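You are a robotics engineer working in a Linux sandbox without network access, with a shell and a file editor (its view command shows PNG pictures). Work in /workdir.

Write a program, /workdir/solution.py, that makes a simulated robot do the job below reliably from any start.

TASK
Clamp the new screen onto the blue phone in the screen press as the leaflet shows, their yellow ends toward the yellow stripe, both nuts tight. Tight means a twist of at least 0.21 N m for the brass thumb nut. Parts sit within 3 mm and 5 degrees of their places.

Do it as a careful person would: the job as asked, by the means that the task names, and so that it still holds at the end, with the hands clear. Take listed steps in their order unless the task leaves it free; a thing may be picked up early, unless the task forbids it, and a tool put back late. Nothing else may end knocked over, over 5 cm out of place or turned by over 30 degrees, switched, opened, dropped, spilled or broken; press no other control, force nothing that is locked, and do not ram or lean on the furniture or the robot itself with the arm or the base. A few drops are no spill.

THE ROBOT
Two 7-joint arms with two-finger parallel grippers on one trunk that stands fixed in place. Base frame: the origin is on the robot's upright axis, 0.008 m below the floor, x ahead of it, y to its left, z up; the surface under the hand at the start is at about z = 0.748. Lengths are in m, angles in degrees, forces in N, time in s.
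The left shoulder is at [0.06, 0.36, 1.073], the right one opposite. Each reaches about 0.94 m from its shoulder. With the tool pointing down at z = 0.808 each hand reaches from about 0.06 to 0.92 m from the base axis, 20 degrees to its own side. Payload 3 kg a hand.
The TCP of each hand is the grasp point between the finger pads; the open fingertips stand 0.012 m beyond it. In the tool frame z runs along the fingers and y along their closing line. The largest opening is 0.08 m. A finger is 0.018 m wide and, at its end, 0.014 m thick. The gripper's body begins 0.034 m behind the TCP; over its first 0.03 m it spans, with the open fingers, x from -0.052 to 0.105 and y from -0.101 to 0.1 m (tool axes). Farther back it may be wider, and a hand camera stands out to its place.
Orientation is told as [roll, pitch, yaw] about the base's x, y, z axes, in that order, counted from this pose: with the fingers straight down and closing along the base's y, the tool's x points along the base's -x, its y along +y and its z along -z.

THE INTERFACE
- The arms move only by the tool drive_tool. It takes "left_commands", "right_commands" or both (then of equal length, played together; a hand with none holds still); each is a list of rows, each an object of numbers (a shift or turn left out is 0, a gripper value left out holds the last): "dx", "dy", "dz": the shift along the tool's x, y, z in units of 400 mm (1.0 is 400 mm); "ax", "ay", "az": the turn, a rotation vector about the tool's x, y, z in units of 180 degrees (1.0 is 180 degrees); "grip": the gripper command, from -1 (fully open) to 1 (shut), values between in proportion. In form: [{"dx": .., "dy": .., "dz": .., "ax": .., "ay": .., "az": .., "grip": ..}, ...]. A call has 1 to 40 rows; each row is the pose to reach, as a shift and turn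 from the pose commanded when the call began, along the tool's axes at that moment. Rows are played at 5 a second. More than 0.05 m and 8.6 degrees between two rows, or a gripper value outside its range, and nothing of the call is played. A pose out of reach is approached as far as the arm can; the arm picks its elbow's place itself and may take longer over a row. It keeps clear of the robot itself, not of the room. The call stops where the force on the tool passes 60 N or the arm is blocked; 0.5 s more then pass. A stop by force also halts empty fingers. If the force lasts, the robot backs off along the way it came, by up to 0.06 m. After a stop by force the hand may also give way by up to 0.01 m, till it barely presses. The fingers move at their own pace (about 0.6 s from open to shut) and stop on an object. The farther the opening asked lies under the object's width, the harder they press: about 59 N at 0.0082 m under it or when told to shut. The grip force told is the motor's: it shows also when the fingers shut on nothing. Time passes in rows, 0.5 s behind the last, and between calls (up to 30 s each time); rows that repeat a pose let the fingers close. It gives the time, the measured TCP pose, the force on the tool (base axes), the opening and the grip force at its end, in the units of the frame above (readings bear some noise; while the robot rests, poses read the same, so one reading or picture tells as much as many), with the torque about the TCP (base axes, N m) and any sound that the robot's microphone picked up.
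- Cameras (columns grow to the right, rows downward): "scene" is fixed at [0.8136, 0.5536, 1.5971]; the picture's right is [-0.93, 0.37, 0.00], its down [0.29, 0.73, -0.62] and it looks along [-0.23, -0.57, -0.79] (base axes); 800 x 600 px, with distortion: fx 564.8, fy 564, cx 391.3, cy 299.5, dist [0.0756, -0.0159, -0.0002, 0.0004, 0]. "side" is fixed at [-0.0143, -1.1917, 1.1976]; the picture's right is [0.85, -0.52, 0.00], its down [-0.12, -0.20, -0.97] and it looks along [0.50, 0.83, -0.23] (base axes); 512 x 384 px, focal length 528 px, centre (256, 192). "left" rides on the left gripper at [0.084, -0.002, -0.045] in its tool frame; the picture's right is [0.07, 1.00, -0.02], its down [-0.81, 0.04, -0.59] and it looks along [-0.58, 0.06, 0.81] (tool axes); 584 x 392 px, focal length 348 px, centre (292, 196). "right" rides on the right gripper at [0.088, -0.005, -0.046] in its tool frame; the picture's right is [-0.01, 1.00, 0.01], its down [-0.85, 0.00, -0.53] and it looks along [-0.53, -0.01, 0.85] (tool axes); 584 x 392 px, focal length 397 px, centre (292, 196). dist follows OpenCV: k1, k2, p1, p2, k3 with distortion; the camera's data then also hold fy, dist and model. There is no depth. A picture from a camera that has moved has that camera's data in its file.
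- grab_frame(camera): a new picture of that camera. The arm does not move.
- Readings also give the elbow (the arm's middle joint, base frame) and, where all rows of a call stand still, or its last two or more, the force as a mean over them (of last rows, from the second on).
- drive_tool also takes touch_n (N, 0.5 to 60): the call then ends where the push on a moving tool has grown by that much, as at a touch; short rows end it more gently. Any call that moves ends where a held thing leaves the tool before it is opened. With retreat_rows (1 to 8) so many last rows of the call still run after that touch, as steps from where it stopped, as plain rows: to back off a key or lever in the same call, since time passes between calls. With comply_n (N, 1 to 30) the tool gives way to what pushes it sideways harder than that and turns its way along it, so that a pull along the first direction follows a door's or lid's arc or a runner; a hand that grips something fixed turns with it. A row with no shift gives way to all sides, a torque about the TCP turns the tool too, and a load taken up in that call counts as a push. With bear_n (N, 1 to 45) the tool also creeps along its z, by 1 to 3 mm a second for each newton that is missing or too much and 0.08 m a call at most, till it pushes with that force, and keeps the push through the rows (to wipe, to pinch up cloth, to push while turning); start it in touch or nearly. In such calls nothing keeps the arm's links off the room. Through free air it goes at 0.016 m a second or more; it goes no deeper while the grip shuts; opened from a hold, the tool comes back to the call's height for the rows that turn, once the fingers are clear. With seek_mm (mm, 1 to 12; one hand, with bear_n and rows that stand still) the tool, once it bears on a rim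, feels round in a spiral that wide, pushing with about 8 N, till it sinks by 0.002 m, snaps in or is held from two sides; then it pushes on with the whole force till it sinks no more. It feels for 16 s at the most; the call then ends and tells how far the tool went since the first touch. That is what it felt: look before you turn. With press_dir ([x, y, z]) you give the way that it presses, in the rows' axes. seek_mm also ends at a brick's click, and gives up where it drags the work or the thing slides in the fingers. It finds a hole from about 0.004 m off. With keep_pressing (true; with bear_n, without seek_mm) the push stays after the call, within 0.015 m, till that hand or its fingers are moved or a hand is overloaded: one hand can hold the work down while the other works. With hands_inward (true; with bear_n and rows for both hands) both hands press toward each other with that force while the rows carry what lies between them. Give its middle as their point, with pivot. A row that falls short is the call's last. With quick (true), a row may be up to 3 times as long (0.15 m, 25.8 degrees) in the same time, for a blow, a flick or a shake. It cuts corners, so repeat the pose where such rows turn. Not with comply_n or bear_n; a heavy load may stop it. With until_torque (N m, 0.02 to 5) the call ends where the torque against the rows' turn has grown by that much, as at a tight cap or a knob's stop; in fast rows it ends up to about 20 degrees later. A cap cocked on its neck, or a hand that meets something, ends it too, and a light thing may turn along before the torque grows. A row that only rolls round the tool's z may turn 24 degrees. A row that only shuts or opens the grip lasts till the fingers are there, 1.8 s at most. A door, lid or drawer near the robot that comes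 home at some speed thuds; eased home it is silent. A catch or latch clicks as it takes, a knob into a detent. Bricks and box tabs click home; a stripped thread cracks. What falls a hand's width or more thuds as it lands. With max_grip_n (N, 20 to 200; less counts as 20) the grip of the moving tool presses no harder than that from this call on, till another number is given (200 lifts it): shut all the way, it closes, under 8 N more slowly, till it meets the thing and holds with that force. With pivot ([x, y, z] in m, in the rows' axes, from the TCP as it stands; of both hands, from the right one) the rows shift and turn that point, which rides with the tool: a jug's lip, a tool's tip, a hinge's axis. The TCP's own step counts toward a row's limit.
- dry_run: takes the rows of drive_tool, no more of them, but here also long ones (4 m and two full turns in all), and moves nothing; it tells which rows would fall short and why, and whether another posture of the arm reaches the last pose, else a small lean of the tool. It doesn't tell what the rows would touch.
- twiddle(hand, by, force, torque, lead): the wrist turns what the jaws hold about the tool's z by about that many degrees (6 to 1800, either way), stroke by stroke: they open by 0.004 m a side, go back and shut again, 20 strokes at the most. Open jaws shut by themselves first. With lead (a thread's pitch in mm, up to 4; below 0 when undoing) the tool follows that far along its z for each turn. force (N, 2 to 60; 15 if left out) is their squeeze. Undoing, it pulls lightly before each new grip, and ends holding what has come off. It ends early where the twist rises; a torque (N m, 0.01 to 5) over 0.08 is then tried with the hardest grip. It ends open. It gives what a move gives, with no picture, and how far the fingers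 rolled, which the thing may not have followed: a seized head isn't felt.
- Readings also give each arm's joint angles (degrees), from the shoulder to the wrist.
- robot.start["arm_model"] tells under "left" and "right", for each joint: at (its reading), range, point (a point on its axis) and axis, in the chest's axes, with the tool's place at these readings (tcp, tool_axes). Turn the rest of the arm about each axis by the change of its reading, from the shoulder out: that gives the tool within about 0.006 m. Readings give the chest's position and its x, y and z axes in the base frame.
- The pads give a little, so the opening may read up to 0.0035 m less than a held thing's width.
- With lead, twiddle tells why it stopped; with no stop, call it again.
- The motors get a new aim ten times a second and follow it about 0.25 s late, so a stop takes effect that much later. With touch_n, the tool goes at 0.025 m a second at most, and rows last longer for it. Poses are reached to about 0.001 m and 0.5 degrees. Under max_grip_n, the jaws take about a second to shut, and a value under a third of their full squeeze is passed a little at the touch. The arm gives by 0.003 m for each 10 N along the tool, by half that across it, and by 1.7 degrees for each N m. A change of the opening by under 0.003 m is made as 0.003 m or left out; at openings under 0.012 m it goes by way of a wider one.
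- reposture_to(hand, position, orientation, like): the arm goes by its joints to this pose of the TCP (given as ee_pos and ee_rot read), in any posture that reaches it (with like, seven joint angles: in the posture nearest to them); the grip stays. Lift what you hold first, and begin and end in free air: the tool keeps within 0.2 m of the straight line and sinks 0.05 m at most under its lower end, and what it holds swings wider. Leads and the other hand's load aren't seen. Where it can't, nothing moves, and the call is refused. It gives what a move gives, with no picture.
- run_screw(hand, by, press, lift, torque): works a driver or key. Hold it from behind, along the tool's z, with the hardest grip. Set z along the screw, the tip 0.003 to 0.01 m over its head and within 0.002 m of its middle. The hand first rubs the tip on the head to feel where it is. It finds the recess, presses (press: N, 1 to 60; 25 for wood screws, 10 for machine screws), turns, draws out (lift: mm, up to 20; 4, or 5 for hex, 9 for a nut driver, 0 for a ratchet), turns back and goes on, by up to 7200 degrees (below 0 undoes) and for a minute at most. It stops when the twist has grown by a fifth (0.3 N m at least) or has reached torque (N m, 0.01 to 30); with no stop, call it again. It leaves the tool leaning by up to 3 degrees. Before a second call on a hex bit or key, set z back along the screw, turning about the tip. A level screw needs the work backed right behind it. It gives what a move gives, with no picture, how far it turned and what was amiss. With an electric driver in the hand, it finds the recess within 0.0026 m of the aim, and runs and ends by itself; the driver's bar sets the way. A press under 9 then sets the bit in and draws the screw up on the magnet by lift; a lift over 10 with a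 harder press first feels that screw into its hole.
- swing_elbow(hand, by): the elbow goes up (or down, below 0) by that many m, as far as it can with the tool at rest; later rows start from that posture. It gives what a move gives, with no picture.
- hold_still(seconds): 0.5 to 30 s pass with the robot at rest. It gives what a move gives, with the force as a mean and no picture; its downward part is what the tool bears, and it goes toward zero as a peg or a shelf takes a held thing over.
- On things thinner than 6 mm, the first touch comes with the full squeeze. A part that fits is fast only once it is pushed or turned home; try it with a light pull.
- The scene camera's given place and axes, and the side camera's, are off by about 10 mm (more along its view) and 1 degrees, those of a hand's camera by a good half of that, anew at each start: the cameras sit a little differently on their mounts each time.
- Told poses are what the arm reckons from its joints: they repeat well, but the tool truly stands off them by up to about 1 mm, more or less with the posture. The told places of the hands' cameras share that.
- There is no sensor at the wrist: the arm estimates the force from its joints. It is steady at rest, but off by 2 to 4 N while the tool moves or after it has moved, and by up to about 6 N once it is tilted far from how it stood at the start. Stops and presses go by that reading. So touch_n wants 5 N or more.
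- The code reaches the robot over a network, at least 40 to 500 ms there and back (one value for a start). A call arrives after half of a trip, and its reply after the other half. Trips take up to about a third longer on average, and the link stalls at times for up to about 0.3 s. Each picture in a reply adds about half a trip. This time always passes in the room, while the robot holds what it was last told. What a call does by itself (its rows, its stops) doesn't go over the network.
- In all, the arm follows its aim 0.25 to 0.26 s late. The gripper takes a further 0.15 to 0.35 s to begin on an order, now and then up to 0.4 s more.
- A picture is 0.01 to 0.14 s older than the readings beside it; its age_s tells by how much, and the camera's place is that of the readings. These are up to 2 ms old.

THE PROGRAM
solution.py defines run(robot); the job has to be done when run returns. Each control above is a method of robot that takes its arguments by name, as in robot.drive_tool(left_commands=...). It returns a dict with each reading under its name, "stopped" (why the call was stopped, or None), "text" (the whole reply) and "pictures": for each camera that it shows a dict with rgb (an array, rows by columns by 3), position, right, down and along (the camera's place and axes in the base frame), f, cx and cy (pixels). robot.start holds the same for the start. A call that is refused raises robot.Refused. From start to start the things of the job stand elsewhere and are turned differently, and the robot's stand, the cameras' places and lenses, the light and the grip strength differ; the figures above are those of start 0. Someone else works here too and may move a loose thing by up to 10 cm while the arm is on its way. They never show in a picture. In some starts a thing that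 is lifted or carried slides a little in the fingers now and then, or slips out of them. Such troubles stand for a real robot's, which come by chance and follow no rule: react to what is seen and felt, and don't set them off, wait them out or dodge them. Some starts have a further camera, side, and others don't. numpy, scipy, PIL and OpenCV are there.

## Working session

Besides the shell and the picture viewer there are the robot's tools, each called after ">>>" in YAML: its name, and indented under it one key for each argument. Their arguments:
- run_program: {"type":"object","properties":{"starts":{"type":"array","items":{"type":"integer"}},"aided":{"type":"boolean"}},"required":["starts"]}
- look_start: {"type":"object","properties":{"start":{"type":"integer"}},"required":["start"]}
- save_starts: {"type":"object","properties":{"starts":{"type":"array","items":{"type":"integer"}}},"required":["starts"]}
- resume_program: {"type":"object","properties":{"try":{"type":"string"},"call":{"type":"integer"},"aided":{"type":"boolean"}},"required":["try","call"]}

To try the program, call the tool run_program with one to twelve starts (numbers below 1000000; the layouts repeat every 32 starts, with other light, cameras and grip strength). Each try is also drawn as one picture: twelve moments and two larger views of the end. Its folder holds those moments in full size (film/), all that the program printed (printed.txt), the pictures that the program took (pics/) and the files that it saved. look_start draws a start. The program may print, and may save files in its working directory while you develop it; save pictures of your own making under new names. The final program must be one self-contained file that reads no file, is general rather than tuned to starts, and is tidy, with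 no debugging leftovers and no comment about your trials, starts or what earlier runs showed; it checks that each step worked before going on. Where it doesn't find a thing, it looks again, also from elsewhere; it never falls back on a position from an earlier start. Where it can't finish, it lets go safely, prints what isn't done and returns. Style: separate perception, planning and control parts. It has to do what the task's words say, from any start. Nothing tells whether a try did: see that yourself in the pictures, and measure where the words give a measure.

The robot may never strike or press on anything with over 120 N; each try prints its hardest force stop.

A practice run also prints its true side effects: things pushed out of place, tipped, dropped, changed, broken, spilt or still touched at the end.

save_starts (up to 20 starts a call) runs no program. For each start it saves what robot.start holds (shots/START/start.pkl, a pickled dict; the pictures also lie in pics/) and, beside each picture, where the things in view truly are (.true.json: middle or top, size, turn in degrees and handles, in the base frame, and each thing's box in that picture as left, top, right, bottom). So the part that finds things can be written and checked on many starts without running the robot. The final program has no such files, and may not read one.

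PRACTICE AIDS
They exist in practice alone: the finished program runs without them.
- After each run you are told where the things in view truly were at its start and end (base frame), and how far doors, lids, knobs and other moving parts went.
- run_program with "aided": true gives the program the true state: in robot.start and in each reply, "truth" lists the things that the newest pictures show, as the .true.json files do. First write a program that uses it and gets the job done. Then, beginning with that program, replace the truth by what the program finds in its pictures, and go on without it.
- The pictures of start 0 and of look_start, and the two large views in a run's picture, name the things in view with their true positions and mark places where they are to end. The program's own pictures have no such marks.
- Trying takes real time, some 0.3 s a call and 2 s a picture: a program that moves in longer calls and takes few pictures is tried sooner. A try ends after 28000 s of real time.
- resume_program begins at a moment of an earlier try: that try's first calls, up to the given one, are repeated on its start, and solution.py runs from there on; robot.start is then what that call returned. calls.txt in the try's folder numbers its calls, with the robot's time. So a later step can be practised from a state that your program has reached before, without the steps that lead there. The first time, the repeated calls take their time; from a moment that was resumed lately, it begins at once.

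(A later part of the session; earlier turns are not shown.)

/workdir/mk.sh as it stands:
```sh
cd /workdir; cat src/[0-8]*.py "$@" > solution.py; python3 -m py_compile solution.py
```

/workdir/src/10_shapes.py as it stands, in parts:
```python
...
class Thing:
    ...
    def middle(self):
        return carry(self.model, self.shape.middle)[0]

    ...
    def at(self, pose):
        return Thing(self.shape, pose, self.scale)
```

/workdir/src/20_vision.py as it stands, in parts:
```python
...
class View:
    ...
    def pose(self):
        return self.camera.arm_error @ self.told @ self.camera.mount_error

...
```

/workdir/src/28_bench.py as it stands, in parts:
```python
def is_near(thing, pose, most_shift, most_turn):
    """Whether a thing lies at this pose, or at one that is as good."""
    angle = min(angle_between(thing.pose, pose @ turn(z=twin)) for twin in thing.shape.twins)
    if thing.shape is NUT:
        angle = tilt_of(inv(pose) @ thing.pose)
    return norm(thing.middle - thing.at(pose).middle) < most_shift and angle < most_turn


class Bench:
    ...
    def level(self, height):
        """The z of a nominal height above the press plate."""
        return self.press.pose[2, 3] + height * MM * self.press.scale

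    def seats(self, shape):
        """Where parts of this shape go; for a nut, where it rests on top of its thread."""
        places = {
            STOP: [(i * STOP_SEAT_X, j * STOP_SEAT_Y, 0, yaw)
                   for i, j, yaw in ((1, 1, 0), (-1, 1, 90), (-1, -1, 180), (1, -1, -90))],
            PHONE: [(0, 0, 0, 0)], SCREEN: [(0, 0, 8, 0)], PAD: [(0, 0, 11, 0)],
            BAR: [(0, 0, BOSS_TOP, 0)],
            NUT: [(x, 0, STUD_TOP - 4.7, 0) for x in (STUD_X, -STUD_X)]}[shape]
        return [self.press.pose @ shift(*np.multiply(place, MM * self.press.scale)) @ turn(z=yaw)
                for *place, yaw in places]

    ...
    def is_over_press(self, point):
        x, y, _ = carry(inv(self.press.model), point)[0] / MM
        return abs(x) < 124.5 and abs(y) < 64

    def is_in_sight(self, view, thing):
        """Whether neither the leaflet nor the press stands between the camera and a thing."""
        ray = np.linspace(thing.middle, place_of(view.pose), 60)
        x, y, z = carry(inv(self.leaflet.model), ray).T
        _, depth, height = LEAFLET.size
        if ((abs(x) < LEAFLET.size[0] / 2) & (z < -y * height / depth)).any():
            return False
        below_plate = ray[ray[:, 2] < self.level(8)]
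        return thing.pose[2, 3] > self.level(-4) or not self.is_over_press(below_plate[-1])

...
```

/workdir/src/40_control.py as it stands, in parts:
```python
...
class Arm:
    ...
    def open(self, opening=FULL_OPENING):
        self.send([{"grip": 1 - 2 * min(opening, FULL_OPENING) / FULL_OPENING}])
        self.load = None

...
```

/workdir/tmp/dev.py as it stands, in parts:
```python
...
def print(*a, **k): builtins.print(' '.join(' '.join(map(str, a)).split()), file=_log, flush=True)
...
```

>>> run_program:
  starts: [2,3,5]
  aided: true

```text
start 2: the program ran to its end; ended at 30 s after 28 calls; force stops 0; side effects: none; picture: runs/014_start2/film.png
truly, at the start (base frame, m): corner stop middle [0.645, 0.187, 0.752], turned 26.0 degrees; corner stop middle [0.716, 0.167, 0.752], turned -51.0 degrees; corner stop middle [0.665, 0.001, 0.752], turned -165.0 degrees; corner stop middle [0.867, 0.321, 0.752], turned -50.0 degrees; screenless blue phone middle [0.62, -0.228, 0.765], turned 94.0 degrees; new white screen middle [0.713, -0.22, 0.762], turned 84.0 degrees; red press pad middle [0.48, -0.031, 0.748], turned -93.0 degrees; black pressure bar middle [0.659, 0.382, 0.748], turned 109.0 degrees; brass thumb nut middle [0.768, 0.246, 0.751], turned -58.0 degrees; brass thumb nut middle [0.674, 0.045, 0.751], turned 115.0 degrees; ribbed parts rest middle [0.669, -0.225, 0.752], turned -86.0 degrees; cotton bud pot middle [0.56, 0.281, 0.791], turned 154.0 degrees; cleaning alcohol bottle middle [0.459, 0.371, 0.814], turned -159.0 degrees; new green battery pack middle [0.577, -0.53, 0.749], turned -135.0 degrees; steel thumb screw middle [0.723, -0.503, 0.761], turned -97.0 degrees
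truly, at the end (base frame, m): corner stop middle [0.645, 0.187, 0.752], turned 26.0 degrees; corner stop middle [0.716, 0.167, 0.752], turned -51.0 degrees; corner stop middle [0.665, 0.001, 0.752], turned -165.0 degrees; corner stop middle [0.867, 0.321, 0.752], turned -50.0 degrees; screenless blue phone middle [0.62, -0.228, 0.765], turned 94.0 degrees; new white screen middle [0.713, -0.22, 0.762], turned 84.0 degrees; red press pad middle [0.48, -0.031, 0.748], turned -93.0 degrees; black pressure bar middle [0.659, 0.382, 0.748], turned 109.0 degrees; brass thumb nut middle [0.768, 0.246, 0.751], turned -58.0 degrees; brass thumb nut middle [0.674, 0.045, 0.751], turned 115.0 degrees; cleaning alcohol bottle middle [0.459, 0.371, 0.814], turned -159.0 degrees; cotton bud pot middle [0.56, 0.281, 0.791], turned 154.0 degrees; new green battery pack middle [0.577, -0.53, 0.749], turned -135.0 degrees; yellow battery cover middle [0.546, -0.677, 0.748], turned -94.0 degrees; steel thumb screw middle [0.723, -0.503, 0.761], turned -97.0 degrees
Traceback (most recent call last):
  File "solution.py", line 846, in sightings
    return [thing for thing in found if self.is_in_sight(view, thing)
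                                        ~~~~~~~~~~~~~~~~^^^^^^^^^^^^^
  File "solution.py", line 837, in is_in_sight
    return thing.pose[2, 3] > self.level(-4) or not self.is_over_press(below_plate[-1])
                                                                       ~~~~~~~~~~~^^^^
IndexError: index -1 is out of bounds for axis 0 with size 0

start 3: the program ran to its end; ended at 34 s after 28 calls; force stops 0; side effects: none; picture: runs/014_start3/film.png
truly, at the start (base frame, m): corner stop middle [0.695, 0.387, 0.751], turned 82.0 degrees; corner stop middle [0.673, 0.272, 0.751], turned 82.0 degrees; corner stop middle [0.615, 0.197, 0.751], turned 86.0 degrees; corner stop middle [0.74, 0.497, 0.751], turned -169.0 degrees; screenless blue phone middle [0.564, -0.047, 0.765], turned 53.0 degrees; new white screen middle [0.664, -0.095, 0.762], turned -115.0 degrees; red press pad middle [0.596, -0.315, 0.748], turned -75.0 degrees; black pressure bar middle [0.544, 0.153, 0.748], turned 152.0 degrees; brass thumb nut middle [0.836, 0.372, 0.751], turned 61.0 degrees; brass thumb nut middle [0.785, 0.466, 0.751], turned 114.0 degrees; cotton bud pot middle [0.529, 0.436, 0.79], turned -87.0 degrees; ribbed parts rest middle [0.625, -0.076, 0.752], turned -118.0 degrees; steel thumb screw middle [0.689, -0.46, 0.763], turned -96.0 degrees; cleaning alcohol bottle middle [0.414, -0.416, 0.814], turned -117.0 degrees; steel thumb screw middle [0.683, -0.512, 0.763], turned -96.0 degrees; new green battery pack middle [0.56, -0.49, 0.749], turned -75.0 degrees
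truly, at the end (base frame, m): corner stop middle [0.695, 0.387, 0.751], turned 82.0 degrees; corner stop middle [0.673, 0.272, 0.751], turned 82.0 degrees; corner stop middle [0.615, 0.197, 0.751], turned 86.0 degrees; corner stop middle [0.74, 0.497, 0.751], turned -169.0 degrees; screenless blue phone middle [0.564, -0.047, 0.765], turned 53.0 degrees; new white screen middle [0.664, -0.095, 0.762], turned -115.0 degrees; red press pad middle [0.596, -0.315, 0.748], turned -75.0 degrees; black pressure bar middle [0.544, 0.153, 0.748], turned 152.0 degrees; brass thumb nut middle [0.836, 0.372, 0.751], turned 61.0 degrees; brass thumb nut middle [0.785, 0.466, 0.751], turned 114.0 degrees; cleaning alcohol bottle middle [0.414, -0.416, 0.814], turned -117.0 degrees; cotton bud pot middle [0.529, 0.436, 0.79], turned -87.0 degrees; new green battery pack middle [0.56, -0.49, 0.749], turned -75.0 degrees; yellow battery cover middle [0.514, -0.638, 0.749], turned -93.0 degrees; steel thumb screw middle [0.689, -0.46, 0.763], turned -96.0 degrees; steel thumb screw middle [0.683, -0.512, 0.763], turned -96.0 degrees
Traceback (most recent call last):
  File "solution.py", line 846, in sightings
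    return [thing for thing in found if self.is_in_sight(view, thing)
                                        ~~~~~~~~~~~~~~~~^^^^^^^^^^^^^
  File "solution.py", line 837, in is_in_sight
    return thing.pose[2, 3] > self.level(-4) or not self.is_over_press(below_plate[-1])
                                                                       ~~~~~~~~~~~^^^^
IndexError: index -1 is out of bounds for axis 0 with size 0

start 5: the program ran to its end; ended at 36 s after 28 calls; force stops 0; side effects: none; picture: runs/014_start5/film.png
truly, at the start (base frame, m): corner stop middle [0.567, 0.137, 0.749], turned -174.0 degrees; corner stop middle [0.636, 0.377, 0.749], turned 29.0 degrees; corner stop middle [0.847, 0.277, 0.749], turned 106.0 degrees; corner stop middle [0.784, 0.406, 0.749], turned -175.0 degrees; screenless blue phone middle [0.689, -0.199, 0.762], turned 92.0 degrees; new white screen middle [0.779, -0.2, 0.759], turned -89.0 degrees; red press pad middle [0.531, 0.256, 0.746], turned 60.0 degrees; black pressure bar middle [0.644, 0.107, 0.746], turned -101.0 degrees; brass thumb nut middle [0.711, 0.125, 0.748], turned 157.0 degrees; brass thumb nut middle [0.734, 0.27, 0.748], turned -97.0 degrees; cleaning alcohol bottle middle [0.562, -0.219, 0.811], turned -11.0 degrees; cotton bud pot middle [0.455, 0.411, 0.788], turned -114.0 degrees; ribbed parts rest middle [0.736, -0.197, 0.749], turned -88.0 degrees
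truly, at the end (base frame, m): corner stop middle [0.567, 0.137, 0.749], turned -174.0 degrees; corner stop middle [0.636, 0.377, 0.749], turned 29.0 degrees; corner stop middle [0.847, 0.277, 0.749], turned 106.0 degrees; corner stop middle [0.784, 0.406, 0.749], turned -175.0 degrees; screenless blue phone middle [0.689, -0.199, 0.762], turned 92.0 degrees; new white screen middle [0.779, -0.2, 0.759], turned -89.0 degrees; red press pad middle [0.531, 0.256, 0.746], turned 60.0 degrees; black pressure bar middle [0.644, 0.107, 0.746], turned -101.0 degrees; brass thumb nut middle [0.711, 0.125, 0.748], turned 157.0 degrees; brass thumb nut middle [0.734, 0.27, 0.748], turned -97.0 degrees; cotton bud pot middle [0.455, 0.411, 0.788], turned -114.0 degrees; cleaning alcohol bottle middle [0.562, -0.219, 0.811], turned -11.0 degrees; new green battery pack middle [0.606, -0.509, 0.746], turned -114.0 degrees
Traceback (most recent call last):
  File "solution.py", line 846, in sightings
    return [thing for thing in found if self.is_in_sight(view, thing)
                                        ~~~~~~~~~~~~~~~~^^^^^^^^^^^^^
  File "solution.py", line 837, in is_in_sight
    return thing.pose[2, 3] > self.level(-4) or not self.is_over_press(below_plate[-1])
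                                                                       ~~~~~~~~~~~^^^^
IndexError: index -1 is out of bounds for axis 0 with size 0
```

```bash
cd /workdir && cat > tmp/ed.py <<'E'
def sub(f,a,b):
    import glob
    f=glob.glob(f'/workdir/src/{f}*')[0] if not f.startswith(('/','tmp')) else f
    s=open(f).read(); assert s.count(a)>=1,(f,a); open(f,'w').write(s.replace(a,b))
def between(f,a,b,new):
    import glob
    f=glob.glob(f'/workdir/src/{f}*')[0] if not f.startswith(('/','tmp')) else f
    s=open(f).read(); i=s.index(a); j=s.index(b,i+1) if b else len(s); open(f,'w').write(s[:i]+new+s[j:])
E
PYTHONPATH=tmp python3 - <<'E'
from ed import *
sub('28','''        return thing.pose[2, 3] > self.level(-4) or''','''        return thing.middle[2] > self.level(0) or''')
sub('28','''        below_plate = ray[ray[:, 2] < self.level(8)]
        return thing.middle[2] > self.level(0) or not self.is_over_press(below_plate[-1])''','''        return ray[0, 2] > self.level(0) or not self.is_over_press(ray[ray[:, 2] < self.level(8)][-1])''')
E
sh mk.sh tmp/dev.py
```

```text
(no output)
```

>>> run_program:
  starts: [2]
  aided: true

```text
start 2: the program ran to its end; ended at 889 s after 429 calls; force stops 0; side effects: none; picture: runs/015_start2/film.png
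truly, at the start (base frame, m): corner stop middle [0.645, 0.187, 0.752], turned 26.0 degrees; corner stop middle [0.716, 0.167, 0.752], turned -51.0 degrees; corner stop middle [0.665, 0.001, 0.752], turned -165.0 degrees; corner stop middle [0.867, 0.321, 0.752], turned -50.0 degrees; screenless blue phone middle [0.62, -0.228, 0.765], turned 94.0 degrees; new white screen middle [0.713, -0.22, 0.762], turned 84.0 degrees; red press pad middle [0.48, -0.031, 0.748], turned -93.0 degrees; black pressure bar middle [0.659, 0.382, 0.748], turned 109.0 degrees; brass thumb nut middle [0.768, 0.246, 0.751], turned -58.0 degrees; brass thumb nut middle [0.674, 0.045, 0.751], turned 115.0 degrees; ribbed parts rest middle [0.669, -0.225, 0.752], turned -86.0 degrees; cotton bud pot middle [0.56, 0.281, 0.791], turned 154.0 degrees; cleaning alcohol bottle middle [0.459, 0.371, 0.814], turned -159.0 degrees; new green battery pack middle [0.577, -0.53, 0.749], turned -135.0 degrees; steel thumb screw middle [0.723, -0.503, 0.761], turned -97.0 degrees
truly, at the end (base frame, m): corner stop middle [0.836, 0.007, 0.769], turned -98.0 degrees; corner stop middle [0.776, 0.014, 0.769], turned 173.0 degrees; corner stop middle [0.792, 0.145, 0.769], turned 82.0 degrees; corner stop middle [0.852, 0.138, 0.769], turned -7.0 degrees; screenless blue phone middle [0.815, 0.076, 0.765], turned -97.0 degrees; new white screen middle [0.814, 0.077, 0.77], turned -97.0 degrees; red press pad middle [0.814, 0.076, 0.777], turned 84.0 degrees; black pressure bar middle [0.814, 0.075, 0.788], turned 83.0 degrees; brass thumb nut middle [0.827, 0.182, 0.802], turned -142.0 degrees; brass thumb nut middle [0.801, -0.029, 0.802], turned -108.0 degrees; cleaning alcohol bottle middle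 [0.459, 0.371, 0.814], turned -159.0 degrees; cotton bud pot middle [0.56, 0.281, 0.791], turned 154.0 degrees; new green battery pack middle [0.577, -0.53, 0.749], turned -135.0 degrees; yellow battery cover middle [0.546, -0.677, 0.748], turned -94.0 degrees; steel thumb screw middle [0.723, -0.503, 0.761], turned -97.0 degrees
```

```bash
cd /workdir; cut -c1-150 runs/015_start2/log.txt | grep -v 'still_there\|holds'
```

```text
[46 t71] bench [814.22 76.64 759.84] 83.1 s1.0707 z742.7 sup0.87 leaf [ 1.9 -102.7 -17.1 0. 0. -3.5] 0.97 0.58 [array([12.9, 5.6, -8.2, -0.3, -0.2, -0
bottle:1.00 pot:1.00 stop:1.00 stop:1.00 stop:1.00 stop:1.00 phone:1.00 screen:1.00 pad:1.00 bar:0.99 nut:1.00 nut:0.98 rest:0.56
[46 t71] MOVE seat left corner stop [66.5 0.3 75.1] [79.2 14.6 76. ] w33 cost 0.5 tilt 0 lean 0 drop 0.0
[54 t98] feel 1.0 [0.3 0.7 1.2]
[56 t100] in_hand [-0.7 0.3 0.3 0. -0. -0.4] 0.96 T [-0.8 0.2 0.9] yaw 0 tilt 0
[59 t105] in_hand [-0.7 0.1 -0.3 -0. -0.3 -0.4] 0.87 T [0.6 0.1 1.3] yaw -0 tilt 0
[60 t108] feel 0.3 [-0.4 -0.1 1.1]
[65 t112] inspect 2 [ 0.2 -0.4 0.7 0.5 0.2 -0.1] 0.95 T [-0. -0.6 0.7] yaw -0 tilt 0
[65 t112] MOVE seat left corner stop [86.8 32.4 75.1] [85.2 13.8 76. ] w33 cost 1.5 tilt 15 lean 0 drop 0.0
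[71 t124] feel 0.4 [1. 0.8 5. ]
[73 t125] in_hand [-0.4 0.5 0.5 0. 0.6 -0.1] 0.98 T [ 0.1 0.1 -0.3] yaw -0 tilt 0
[76 t130] in_hand [-1.4 0.6 0.7 0. -0.1 0.1] 0.95 T [-0.1 -0.6 -0.5] yaw 0 tilt 0
[77 t132] feel 1.4 [-1.1 -1.3 3.8]
[82 t136] inspect 2 [ 1.8 0.4 0. -0.7 -0.6 -0.7] 0.75 T [-0.2 -0.3 0.7] yaw -0 tilt 0
[82 t136] MOVE seat left corner stop [71.7 16.7 75.1] [77.6 1.5 76. ] w15 cost 2.5 tilt 0 lean 0 drop 0.0
[88 t146] feel 0.7 [-1.4 1.2 0.3]
[90 t148] in_hand [-1.3 0.4 -0.2 0. -1.2 -0. ] 0.80 T [-0.6 -0.9 0.9] yaw -1 tilt 0
[93 t154] in_hand [-0. 0.4 -0.9 -0. -3. -0.1] 0.74 T [-0.3 0.1 0.1] yaw -0 tilt 0
[95 t158] feel 1.1 [0.2 0. 1.9]
[100 t161] inspect 2 [ 0.4 -0.4 0.3 -0. 0.5 -0.1] 0.86 T [-0.2 -0.9 0.7] yaw -0 tilt 0
[100 t161] MOVE seat left corner stop [64.5 18.7 75.1] [83.6 0.8 76. ] w33 cost 3.8 tilt 25 lean 0 drop 2.3
[106 t170] feel 0.8 [0.4 1.4 0.8]
[108 t171] in_hand [-1.1 0.9 0.9 -0. 1. -0.1] 0.96 T [-0.3 -0.3 0.2] yaw -0 tilt 0
[111 t177] in_hand [ 0.1 0.6 0.2 -0. 1.1 -0. ] 0.92 T [ 0.4 -0.5 -0.7] yaw -0 tilt 0
[113 t180] feel 0.5 [1.8 2.3 0.4]
[118 t184] inspect 2 [-0.8 -0.2 1.1 0.8 1.9 -0.6] 0.77 T [-1.4 -0.7 0.7] yaw -0 tilt 0
[118 t184] MOVE seat left phone [ 62.1 -22.8 76.3] [81.4 7.7 76. ] w62 cost 5.7 tilt 0 lean 6 drop 4.0
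[124 t195] feel 0.5 [-0.2 0.9 0.4]
[126 t196] in_hand [ 0. 0.5 -0.5 0. 0.1 -0. ] 1.00 T [-0.1 0.8 0.7] yaw 0 tilt 0
[130 t204] in_hand [-0.3 0.6 -1.4 -0. -0.2 0. ] 1.00 T [-0.6 -1.3 0.9] yaw 0 tilt 6
[131 t208] feel 0.5 [-0.6 1.5 0.4]
[136 t212] inspect 2 [ 0.6 0.1 0.5 -0. 0.1 0.1] 1.00 T [ 0.8 -0.6 0.9] yaw -0 tilt 0
[136 t212] MOVE seat right screen [ 71.5 -21.9 75.9] [81.4 7.7 76.8] w62 cost 6.6 tilt 30 lean 9 drop 7.5
[143 t228] feel 1.3 [1. 0.4 1.6]
[145 t230] in_hand [ 0.3 -0.4 -0. 0. 0.5 -0.3] 0.72 T [0.2 0.2 0.9] yaw 0 tilt 0
[149 t239] in_hand [ 0.6 -0.6 0.3 0. 0.5 -0.3] 0.68 T [-0.3 0.6 0.5] yaw -0 tilt 9
[150 t241] feel 0.7 [ 0.3 -3.4 -1.6]
[155 t245] inspect 2 [-0.1 0.8 -0.8 0.6 0.1 0.5] 0.81 T [-0.2 0.4 -0. ] yaw -0 tilt 0
[155 t245] MOVE seat left press pad [48.1 -3.3 74.8] [81.4 7.7 77.2] w60 cost 1.6 tilt 15 lean 0 drop -0.0
[162 t259] feel 0.2 [0.1 1.9 0.9]
[164 t261] in_hand [-0.5 0.1 1.2 0. 0.1 -0.2] 1.00 T [-0.1 -0.3 0.9] yaw 0 tilt 0
[168 t269] in_hand [-0.6 0.4 0.9 -0. -0.2 -0.1] 0.88 T [-0.1 -0.3 1. ] yaw 0 tilt 0
[169 t271] feel 0.5 [-0.2 -1.1 0.8]
[174 t274] inspect 2 [-0.6 -0. 2. 1.5 3.2 0.5] 0.84 T [-0.2 -0.6 0. ] yaw 1 tilt 0
[174 t274] MOVE seat left pressure bar [65.9 38.2 74.8] [81.4 7.7 78.3] w51 cost 2.3 tilt 10 lean 0 drop 0.0
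[181 t288] feel 1.1 [ 0.7 0.2 -1.1]
[183 t290] in_hand [ 0.1 -0. 0.3 0. 0.2 0. ] 0.96 T [ 0.4 -1.2 0. ] yaw -0 tilt 0
[186 t294] in_hand [-0.1 0.7 -0.6 0. 0.2 0.2] 0.95 T [-0.3 -1.9 1.5] yaw -0 tilt 0
[187 t298] feel 0.9 [ 1.1 2.8 -2.3]
[192 t302] inspect 2 [ 0.7 2.3 3.1 -0.6 -7. 0.2] 0.56 T [-0.2 -1.6 0.1] yaw -0 tilt 0
[199 t315] inspect 5 [ 0. -0.3 -0.2 0.2 1.6 0.3] 0.67 T [-0.2 -1.6 0.1] yaw -0 tilt 0
[199 t315] MOVE seat left thumb nut [76.8 24.7 75.1] [82.7 18.2 80.1] w29 cost 0.1 tilt 5 lean 0 drop -0.0
[206 t331] feel 0.6 [0.4 2.7 0.9]
[208 t332] in_hand [ 1. 0.9 -1.2 0. 0.3 0. ] 0.84 T [-0.6 -1.3 -0.2] yaw 32 tilt 0
[212 t340] in_hand [ 0.6 0.5 0.4 -0. -1.1 -0. ] 0.86 T [-0.7 -0.2 -0.6] yaw 32 tilt 0
[214 t343] stop: in row 8 (left hand): the force on the tool changed by as much as was asked; the c
[214 t343] feel 1.2 [0.2 0.8 2.2]
[219 t347] inspect 2 [ 0.5 -0.3 2.7 -1.5 -0.1 -0. ] 0.89 T [ 0. -0.4 1.9] yaw -42 tilt 0
[225 t360] inspect 5 [ 0.4 -0.3 2.7 -1.6 -1.1 -0. ] 0.74 T [ 0. -0.4 1.9] yaw -42 tilt 0
[225 t360] MOVE seat right thumb nut [67.4 4.5 75.1] [80.1 -2.9 80.1] w29 cost 0.2 tilt 10 lean 0 drop 0.0
[233 t380] feel 0.9 [ 1.3 -1. 1.7]
[235 t382] in_hand [ 0. -0. 0. 0. 0. -0.] 0.00 T [ 0.7 -0.4 0.2] yaw 25 tilt 0
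[238 t385] in_hand [ 0. 0. 0. -0. 0. 0.] 0.00 T [ 0.7 0.4 -0.4] yaw 25 tilt 1
[239 t388] stop: in row 8 (right hand): the force on the tool changed by as much as was asked; the
[239 t388] feel 1.9 [ 1.3 -1.7 0.6]
[244 t392] inspect 2 [-0.9 -0.1 1.8 0.5 -0.2 -0. ] 0.84 T [-0.4 0.1 1.9] yaw -7 tilt 0
[244 t392] MOVE tighten left arc 168 tilt 0 cost 3.7
[248 t405] feel 1.5 [-0.6 1.4 2.3]
[280 t505] wind 45 True 41 total 3.38
[286 t522] wind 200 False 46 total 3.51
[294 t548] wind 45 True 143 total 4.37
[300 t564] wind 200 False 46 total 4.50
[320 t628] wind 45 True 147 total 6.78
[324 t634] wind 200 True 5 total 6.79
[328 t639] wind 200 True 1 total 6.79
[332 t643] wind 200 True 1 total 6.80
[336 t646] is_down 2 [-0.9 -0.6 2.6 0. 0. 0. ] 0.31 T [ 0. -0.4 -7.1] yaw 45 tilt 0
[336 t646] is_down 2 [-0.5 -0.2 1.1 0. 0. 0. ] 0.85 T [ 0. -0.4 0.8] yaw 45 tilt 0
[336 t646] MOVE tighten right arc 136 tilt 10 cost 5.4
[340 t660] feel 0.8 [ 2.3 -1.8 0.4]
[412 t865] wind 45 True 120 total 6.76
[416 t871] wind 200 True 4 total 6.77
[420 t876] wind 200 True 4 total 6.78
[424 t882] wind 200 True 5 total 6.79
[428 t884] is_down 2 [-0.4 -0.1 -3.3 0. 0. 0. ] 0.41 T [-0.4 0.1 -7.1] yaw -11 tilt 0
[428 t884] is_down 2 [0.2 0.7 0.9 0. 0. 0. ] 0.78 T [-0.4 0.1 0.8] yaw -11 tilt 0
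Done: the screen is clamped onto the phone and both nuts are tight.
[429 t889] END real 513
```

View /workdir/runs/015_start2/film.png

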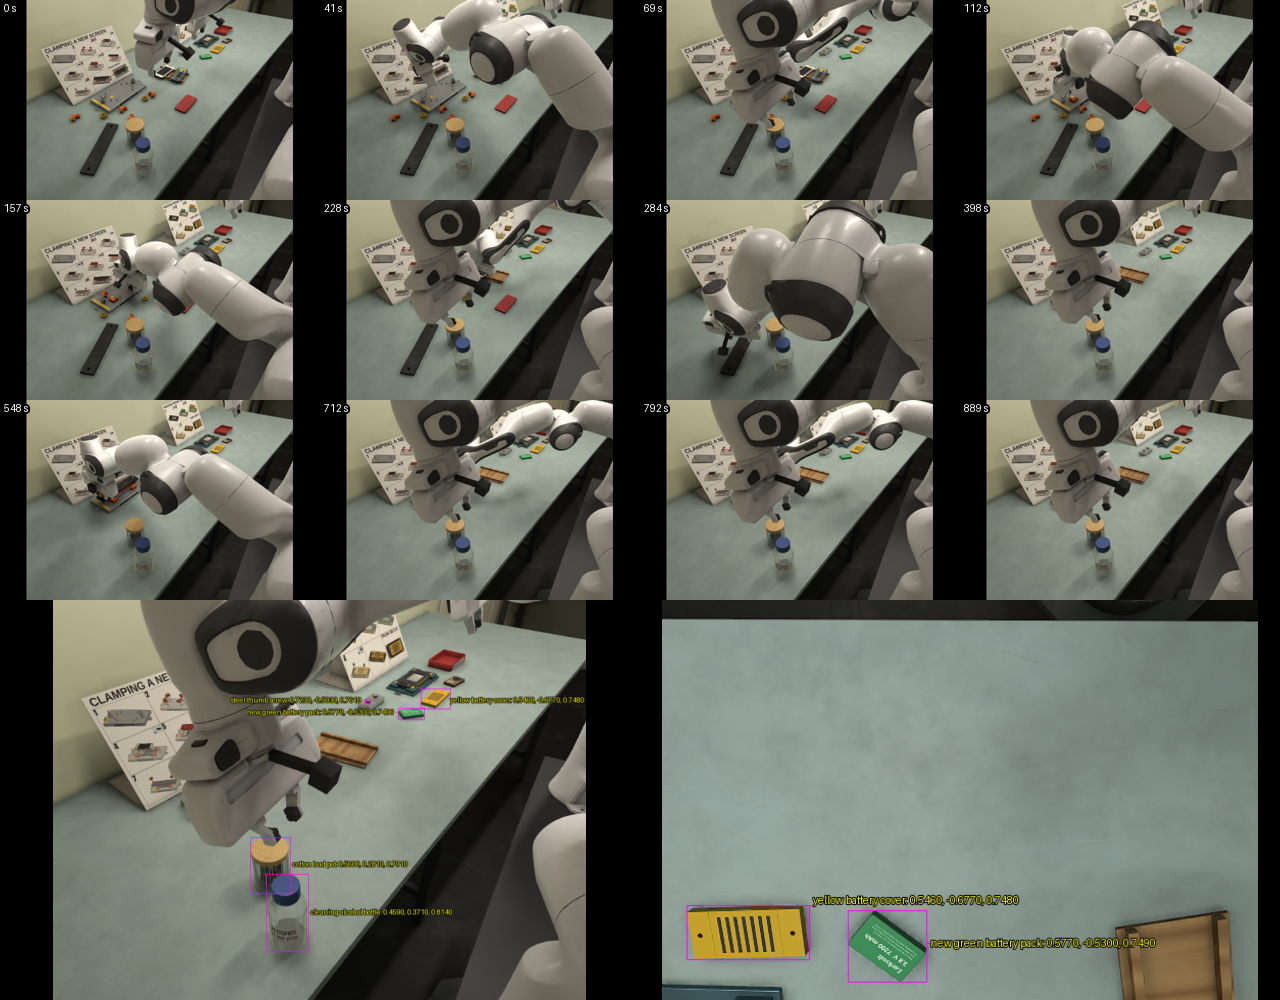

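```bash
cd /workdir && head -1 runs/015_start2/log.txt; grep still_there runs/015_start2/log.txt | awk 'NR%4==3'; python3 - <<'E'
import pickle
S=pickle.load(open('/workdir/runs/015_start2/state.pkl','rb'))
for n,name,d in S['log']:
    if name=='grab_frame' and n in (4,428):
        print([t for t in d['truth'] if 'nut' in t['name']][:1])
print(S['start']['truth'][0], [k for k in S['start']])
E
```

```text
[46 t71] bench [814.22 76.64 759.84] 83.1 s1.0707 z742.7 sup0.87 leaf [ 1.9 -102.7 -17.1 0. 0. -3.5] 0.97 0.58 [array([12.9, 5.6, -8.2, -0.3, -0.2, -0. ]), array([ 1.5, -8.2, 14.8, -0.3, -0. , 0.4])] [array([ 0. , 0.1, -0. ]), array([-0. , -0.1, 0. ])]
[53 t94] still_there 2 [ 0.2 -2.1 0.1 -0.1 -0.2 0.1] 0.96 T [-0.4 0. 0.9] yaw -0 tilt 0
[70 t120] still_there 2 [-0.5 -2.3 1.4 0.1 -0.1 -1.4] 0.89 T [-0.1 -1.2 -0.3] yaw -0 tilt 0
[87 t143] still_there 2 [-0.3 1. -0. -0.2 -0.3 0.5] 0.89 T [-0.6 -0.9 0.9] yaw -0 tilt 0
[105 t166] still_there 2 [ 0.4 0.8 0.7 -0.3 -0.2 0.5] 0.97 T [-0.8 -1. 0.2] yaw -0 tilt 0
[123 t191] still_there 2 [-0.2 -1.1 0.5 0.2 0. -0.1] 1.00 T [-0.7 0.9 1.7] yaw -0 tilt 0
[142 t225] still_there 2 [-1.3 -1.3 2.2 -0.1 -0.1 0.1] 0.98 T [-0.2 0.3 0.9] yaw 0 tilt 0
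[161 t255] still_there 2 [ 0.6 2. -0.8 0. -0.1 0.2] 1.00 T [-1.2 -0.3 0.9] yaw 0 tilt 0
[180 t284] still_there 2 [-0. 0.9 0.5 0.1 -0.1 -0. ] 0.95 T [-0. -1.3 0. ] yaw -0 tilt 0
[205 t327] still_there 2 [-0.5 -0.1 0.6 -0.1 -0. 0. ] 0.96 T [ 0.4 -1.2 -0.2] yaw 32 tilt 0
[232 t376] still_there 2 [-0.8 0.4 0.2 0.4 0.1 0. ] 0.86 T [ 0.4 -0.5 0.2] yaw 25 tilt 0
[{'name': 'brass thumb nut', 'centre': [0.768, 0.246, 0.751], 'size': [0.03, 0.03, 0.016], 'yaw': -58.0, 'tilt': 0, 'foot_top_z': [0.743, 0.759]}]
[{'name': 'brass thumb nut', 'centre': [0.827, 0.182, 0.802], 'size': [0.03, 0.03, 0.016], 'yaw': -142.0, 'tilt': 0, 'foot_top_z': [0.794, 0.81]}]
{'name': 'corner stop', 'centre': [0.645, 0.187, 0.752], 'size': [0.033, 0.033, 0.017], 'yaw': 26.0, 'tilt': 0, 'foot_top_z': [0.743, 0.76]} ['stopped', 'text', 't', 'left_ee_pos', 'left_ee_rot', 'left_wrist_force', 'left_moment', 'left_opening', 'left_grip_force', 'left_joint angles', 'left_elbow', 'right_ee_pos', 'right_ee_rot', 'right_wrist_force', 'right_moment', 'right_opening', 'right_grip_force', 'right_joint angles', 'right_elbow', 'chest position', 'chest axes', 'truth', 'pictures', 'arm_model']
```

```bash
cd /workdir && PYTHONPATH=tmp python3 - <<'E'
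from ed import *
sub('28','STUD_TOP - 4.7','STUD_TOP - 4.3')
sub('28','''    """Whether a thing lies at this pose, or at one that is as good."""''','''    """Whether a thing lies at this pose or a twin of it; heights are seen less sharply."""''')
sub('28','''    return norm(thing.middle - thing.at(pose).middle) < most_shift and angle < most_turn''','''    offset = (thing.middle - thing.at(pose).middle) * (1, 1, 0.7)
    return norm(offset) < most_shift and angle < most_turn''')
E
cat > tmp/s.sh <<'E'
# short summary of the runs matching $1
for d in /workdir/runs/$1*; do echo "== $(basename $d)"; grep -v 'still_there\|holds\|in_hand\|feel\|inspect 2\|is_down\|wind\|MOVE seat\|as much as was asked\|bench \[\|stop:1\.\|MOVE tighten' $d/log.txt | cut -c1-${2:-150} | head -${3:-14}; done
E
sh mk.sh tmp/dev.py
```

```text
(no output)
```

>>> run_program:
  starts: [12,19,22,24,7,9,11,23]
  aided: true

```text
start 12: the program ran to its end; ended at 981 s after 471 calls; force stops 0; side effects: none; picture: runs/016_start12/film.png
truly, at the start (base frame, m): corner stop middle [0.662, 0.105, 0.739], turned -61.0 degrees; corner stop middle [0.719, -0.037, 0.739], turned -166.0 degrees; corner stop middle [0.805, 0.301, 0.739], turned 107.0 degrees; corner stop middle [0.582, 0.007, 0.739], turned 94.0 degrees; screenless blue phone middle [0.797, -0.212, 0.752], turned 107.0 degrees; new white screen middle [0.885, -0.184, 0.749], turned 98.0 degrees; red press pad middle [0.578, -0.127, 0.736], turned -58.0 degrees; black pressure bar middle [0.496, 0.233, 0.736], turned 124.0 degrees; brass thumb nut middle [0.729, 0.308, 0.739], turned 93.0 degrees; brass thumb nut middle [0.651, 0.245, 0.739], turned -33.0 degrees; cotton bud pot middle [0.584,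 -0.364, 0.778], turned -76.0 degrees; ribbed parts rest middle [0.835, -0.195, 0.739], turned -77.0 degrees
truly, at the end (base frame, m): corner stop middle [0.802, -0.009, 0.756], turned -165.0 degrees; corner stop middle [0.77, 0.117, 0.756], turned 105.0 degrees; corner stop middle [0.828, 0.132, 0.756], turned 15.0 degrees; corner stop middle [0.859, 0.006, 0.756], turned -75.0 degrees; screenless blue phone middle [0.815, 0.061, 0.752], turned -76.0 degrees; new white screen middle [0.815, 0.06, 0.758], turned -76.0 degrees; red press pad middle [0.815, 0.063, 0.765], turned 104.0 degrees; black pressure bar middle [0.814, 0.061, 0.775], turned -76.0 degrees; brass thumb nut middle [0.789, 0.163, 0.789], turned -59.0 degrees; brass thumb nut middle [0.84, -0.04, 0.789], turned -9.0 degrees; cotton bud pot middle [0.584, -0.364, 0.778], turned -76.0 degrees

start 19: the program ran to its end; ended at 321 s after 174 calls; force stops 0; side effects: none; picture: runs/016_start19/film.png
truly, at the start (base frame, m): corner stop middle [0.691, 0.237, 0.75], turned -147.0 degrees; corner stop middle [0.865, 0.377, 0.75], turned 157.0 degrees; corner stop middle [0.635, 0.19, 0.75], turned 13.0 degrees; corner stop middle [0.795, 0.262, 0.75], turned -164.0 degrees; screenless blue phone middle [0.815, -0.259, 0.763], turned 96.0 degrees; new white screen middle [0.911, -0.247, 0.76], turned 94.0 degrees; red press pad middle [0.634, -0.285, 0.747], turned 23.0 degrees; black pressure bar middle [0.565, -0.069, 0.747], turned 130.0 degrees; brass thumb nut middle [0.79, 0.391, 0.75], turned 145.0 degrees; brass thumb nut middle [0.606, 0.3, 0.75], turned -86.0 degrees; cleaning alcohol bottle middle [0.441, 0.367, 0.812], turned -170.0 degrees; cotton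 bud pot middle [0.647, 0.072, 0.789], turned -54.0 degrees
truly, at the end (base frame, m): corner stop middle [0.859, -0.006, 0.767], turned -76.0 degrees; corner stop middle [0.8, -0.022, 0.767], turned -168.0 degrees; corner stop middle [0.768, 0.105, 0.767], turned 104.0 degrees; corner stop middle [0.826, 0.12, 0.767], turned 13.0 degrees; screenless blue phone middle [0.814, 0.049, 0.763], turned -75.0 degrees; new white screen middle [0.911, -0.247, 0.76], turned 94.0 degrees; red press pad middle [0.634, -0.285, 0.747], turned 23.0 degrees; black pressure bar middle [0.565, -0.069, 0.747], turned 130.0 degrees; brass thumb nut middle [0.79, 0.391, 0.75], turned 145.0 degrees; brass thumb nut middle [0.606, 0.3, 0.75], turned -86.0 degrees; cleaning alcohol bottle middle [0.441, 0.367, 0.812], turned -170.0 degrees

start 22: the program ran to its end; ended at 1148 s after 545 calls; force stops 0; side effects: none; picture: runs/016_start22/film.png
truly, at the start (base frame, m): corner stop middle [0.806, 0.114, 0.755], turned 95.0 degrees; corner stop middle [0.734, 0.019, 0.755], turned 22.0 degrees; corner stop middle [0.723, 0.205, 0.755], turned 48.0 degrees; corner stop middle [0.67, 0.121, 0.755], turned 114.0 degrees; screenless blue phone middle [0.795, -0.313, 0.769], turned 60.0 degrees; new white screen middle [0.903, -0.349, 0.767], turned 77.0 degrees; red press pad middle [0.476, -0.039, 0.753], turned -116.0 degrees; black pressure bar middle [0.609, 0.257, 0.753], turned 73.0 degrees; brass thumb nut middle [0.745, -0.193, 0.755], turned 150.0 degrees; brass thumb nut middle [0.633, -0.092, 0.755], turned -77.0 degrees
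truly, at the end (base frame, m): corner stop middle [0.874, -0.126, 0.77], turned -80.0 degrees; corner stop middle [0.822, -0.135, 0.77], turned -172.0 degrees; corner stop middle [0.803, -0.023, 0.77], turned 100.0 degrees; corner stop middle [0.855, -0.014, 0.77], turned 11.0 degrees; screenless blue phone middle [0.839, -0.075, 0.767], turned -80.0 degrees; new white screen middle [0.839, -0.075, 0.772], turned -81.0 degrees; red press pad middle [0.84, -0.075, 0.778], turned 100.0 degrees; black pressure bar middle [0.838, -0.074, 0.787], turned 100.0 degrees; brass thumb nut middle [0.854, -0.166, 0.799], turned -62.0 degrees; brass thumb nut middle [0.823, 0.016, 0.799], turned 126.0 degrees

start 24: the program ran to its end; ended at 925 s after 443 calls; force stops 0; side effects: none; picture: runs/016_start24/film.png
truly, at the start (base frame, m): corner stop middle [0.685, 0.27, 0.743], turned -2.0 degrees; corner stop middle [0.639, 0.06, 0.743], turned 29.0 degrees; corner stop middle [0.743, 0.311, 0.743], turned -176.0 degrees; corner stop middle [0.834, 0.217, 0.743], turned -135.0 degrees; screenless blue phone middle [0.777, -0.279, 0.755], turned 99.0 degrees; new white screen middle [0.87, -0.264, 0.752], turned -92.0 degrees; red press pad middle [0.472, -0.019, 0.739], turned 46.0 degrees; black pressure bar middle [0.509, 0.208, 0.739], turned -91.0 degrees; brass thumb nut middle [0.734, 0.234, 0.742], turned 34.0 degrees; brass thumb nut middle [0.674, 0.0, 0.742], turned -146.0 degrees; cleaning alcohol bottle middle [0.426, 0.441, 0.805], turned 79.0 degrees; ribbed parts rest middle [0.824, -0.271, 0.742], turned -81.0 degrees
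truly, at the end (base frame, m): corner stop middle [0.805, -0.049, 0.76], turned -166.0 degrees; corner stop middle [0.865, -0.035, 0.76], turned -77.0 degrees; corner stop middle [0.834, 0.094, 0.76], turned 14.0 degrees; corner stop middle [0.774, 0.08, 0.76], turned 103.0 degrees; screenless blue phone middle [0.82, 0.023, 0.756], turned -77.0 degrees; new white screen middle [0.819, 0.022, 0.762], turned -76.0 degrees; red press pad middle [0.82, 0.023, 0.769], turned 104.0 degrees; black pressure bar middle [0.819, 0.022, 0.78], turned 104.0 degrees; brass thumb nut middle [0.794, 0.126, 0.793], turned -46.0 degrees; brass thumb nut middle [0.844, -0.082, 0.793], turned -38.0 degrees; cleaning alcohol bottle middle [0.426, 0.441, 0.805], turned 79.0 degrees

start 7: the program ran to its end; ended at 838 s after 427 calls; force stops 0; side effects: none; picture: runs/016_start7/film.png
truly, at the start (base frame, m): corner stop middle [0.808, 0.129, 0.755], turned 59.0 degrees; corner stop middle [0.678, -0.038, 0.755], turned -64.0 degrees; corner stop middle [0.849, 0.245, 0.755], turned -176.0 degrees; corner stop middle [0.752, 0.184, 0.755], turned 98.0 degrees; screenless blue phone middle [0.707, -0.397, 0.77], turned -159.0 degrees; new white screen middle [0.794, -0.466, 0.768], turned -119.0 degrees; red press pad middle [0.474, -0.35, 0.752], turned -81.0 degrees; black pressure bar middle [0.581, 0.16, 0.752], turned -105.0 degrees; brass thumb nut middle [0.789, 0.084, 0.755], turned 155.0 degrees; brass thumb nut middle [0.497, -0.128, 0.755], turned -148.0 degrees; cleaning alcohol bottle middle [0.586, -0.297, 0.818], turned 129.0 degrees; cotton bud pot middle [0.614, -0.155, 0.795], turned 12.0 degrees; ribbed parts rest middle [0.749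, -0.445, 0.757], turned -116.0 degrees
truly, at the end (base frame, m): corner stop middle [0.765, -0.056, 0.772], turned 87.0 degrees; corner stop middle [0.814, -0.183, 0.772], turned -92.0 degrees; corner stop middle [0.757, -0.179, 0.772], turned 176.0 degrees; corner stop middle [0.822, -0.06, 0.772], turned -4.0 degrees; screenless blue phone middle [0.79, -0.12, 0.767], turned -94.0 degrees; new white screen middle [0.789, -0.119, 0.773], turned -93.0 degrees; red press pad middle [0.789, -0.119, 0.78], turned -93.0 degrees; black pressure bar middle [0.79, -0.12, 0.79], turned 86.0 degrees; brass thumb nut middle [0.796, -0.02, 0.802], turned 175.0 degrees; brass thumb nut middle [0.783, -0.219, 0.802], turned -78.0 degrees; cleaning alcohol bottle middle [0.586, -0.297, 0.818], turned 129.0 degrees; cotton bud pot middle [0.614, -0.155, 0.795], turned 12.0 degrees

start 9: the program ran to its end; ended at 919 s after 448 calls; force stops 0; side effects: none; picture: runs/016_start9/film.png
truly, at the start (base frame, m): corner stop middle [0.59, 0.237, 0.745], turned 126.0 degrees; corner stop middle [0.733, 0.091, 0.745], turned -45.0 degrees; corner stop middle [0.812, 0.168, 0.745], turned 88.0 degrees; corner stop middle [0.611, 0.06, 0.745], turned 25.0 degrees; screenless blue phone middle [0.62, -0.238, 0.759], turned -123.0 degrees; new white screen middle [0.698, -0.283, 0.757], turned 61.0 degrees; red press pad middle [0.573, -0.43, 0.742], turned -19.0 degrees; black pressure bar middle [0.575, -0.051, 0.742], turned 165.0 degrees; brass thumb nut middle [0.899, 0.205, 0.744], turned 116.0 degrees; brass thumb nut middle [0.65, 0.168, 0.744], turned 109.0 degrees; ribbed parts rest middle [0.662, -0.262, 0.746], turned -120.0 degrees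; cotton bud pot middle [0.794, -0.43, 0.784], turned 5.0 degrees
truly, at the end (base frame, m): corner stop middle [0.849, -0.021, 0.761], turned -10.0 degrees; corner stop middle [0.829, -0.14, 0.761], turned -99.0 degrees; corner stop middle [0.794, -0.01, 0.761], turned 80.0 degrees; corner stop middle [0.774, -0.131, 0.761], turned 171.0 degrees; screenless blue phone middle [0.811, -0.075, 0.757], turned -100.0 degrees; new white screen middle [0.812, -0.076, 0.762], turned -100.0 degrees; red press pad middle [0.812, -0.077, 0.769], turned -100.0 degrees; black pressure bar middle [0.812, -0.075, 0.779], turned 80.0 degrees; brass thumb nut middle [0.828, 0.022, 0.791], turned -171.0 degrees; brass thumb nut middle [0.795, -0.173, 0.791], turned -173.0 degrees; new green battery pack middle [0.593, -0.617, 0.743], turned -116.0 degrees; ribbed parts rest middle [0.662, -0.262, 0.746], turned -120.0 degrees

start 11: the program ran to its end; ended at 1161 s after 490 calls; force stops 0; side effects: none; picture: runs/016_start11/film.png
truly, at the start (base frame, m): corner stop middle [0.691, 0.23, 0.748], turned 35.0 degrees; corner stop middle [0.555, 0.216, 0.748], turned -123.0 degrees; corner stop middle [0.672, -0.024, 0.748], turned -42.0 degrees; corner stop middle [0.717, 0.151, 0.748], turned -37.0 degrees; screenless blue phone middle [0.694, -0.369, 0.763], turned -35.0 degrees; new white screen middle [0.784, -0.305, 0.761], turned -52.0 degrees; red press pad middle [0.455, -0.22, 0.745], turned 124.0 degrees; black pressure bar middle [0.546, 0.045, 0.745], turned 92.0 degrees; brass thumb nut middle [0.758, 0.286, 0.748], turned -73.0 degrees; brass thumb nut middle [0.62, 0.234, 0.748], turned -149.0 degrees; cleaning alcohol bottle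 middle [0.603, -0.196, 0.811], turned -92.0 degrees; ribbed parts rest middle [0.746, -0.328, 0.75], turned -58.0 degrees; leaflet middle [0.943, -0.035, 0.874], turned -92.0 degrees
truly, at the end (base frame, m): corner stop middle [0.731, -0.129, 0.763], turned -178.0 degrees; corner stop middle [0.78, -0.012, 0.763], turned 2.0 degrees; corner stop middle [0.727, -0.013, 0.763], turned 92.0 degrees; screenless blue phone middle [0.755, -0.07, 0.76], turned -88.0 degrees; new white screen middle [0.756, -0.07, 0.765], turned -88.0 degrees; red press pad middle [0.756, -0.07, 0.771], turned -88.0 degrees; black pressure bar middle [0.755, -0.071, 0.78], turned -88.0 degrees; brass thumb nut middle [0.753, 0.023, 0.792], turned 168.0 degrees; brass thumb nut middle [0.759, -0.164, 0.792], turned 70.0 degrees; cleaning alcohol bottle middle [0.603, -0.196, 0.811], turned -92.0 degrees

start 23: the program ran to its end; ended at 634 s after 361 calls; force stops 0; side effects: none; picture: runs/016_start23/film.png
truly, at the start (base frame, m): corner stop middle [0.521, 0.123, 0.749], turned 119.0 degrees; corner stop middle [0.685, 0.248, 0.749], turned 103.0 degrees; corner stop middle [0.677, 0.035, 0.749], turned -35.0 degrees; corner stop middle [0.634, 0.114, 0.749], turned 88.0 degrees; screenless blue phone middle [0.718, -0.156, 0.763], turned 88.0 degrees; new white screen middle [0.804, -0.168, 0.76], turned 65.0 degrees; red press pad middle [0.489, -0.287, 0.746], turned 75.0 degrees; black pressure bar middle [0.741, 0.485, 0.746], turned 56.0 degrees; brass thumb nut middle [0.604, 0.042, 0.748], turned -78.0 degrees; brass thumb nut middle [0.556, -0.016, 0.748], turned -80.0 degrees; cleaning alcohol bottle middle [0.544, 0.315, 0.812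], turned 122.0 degrees; ribbed parts rest middle [0.756, -0.171, 0.75], turned -87.0 degrees
truly, at the end (base frame, m): corner stop middle [0.823, 0.123, 0.764], turned 7.0 degrees; corner stop middle [0.769, 0.116, 0.764], turned 97.0 degrees; corner stop middle [0.773, 0.115, 0.779], turned 97.0 degrees; corner stop middle [0.797, 0.031, 0.764], turned 71.0 degrees; screenless blue phone middle [0.718, -0.156, 0.763], turned 88.0 degrees; new white screen middle [0.804, -0.168, 0.76], turned 65.0 degrees; red press pad middle [0.489, -0.287, 0.746], turned 75.0 degrees; black pressure bar middle [0.741, 0.485, 0.746], turned 56.0 degrees; brass thumb nut middle [0.604, 0.042, 0.748], turned -78.0 degrees; brass thumb nut middle [0.556, -0.016, 0.748], turned -80.0 degrees; cleaning alcohol bottle middle [0.544, 0.315, 0.812], turned 122.0 degrees
```

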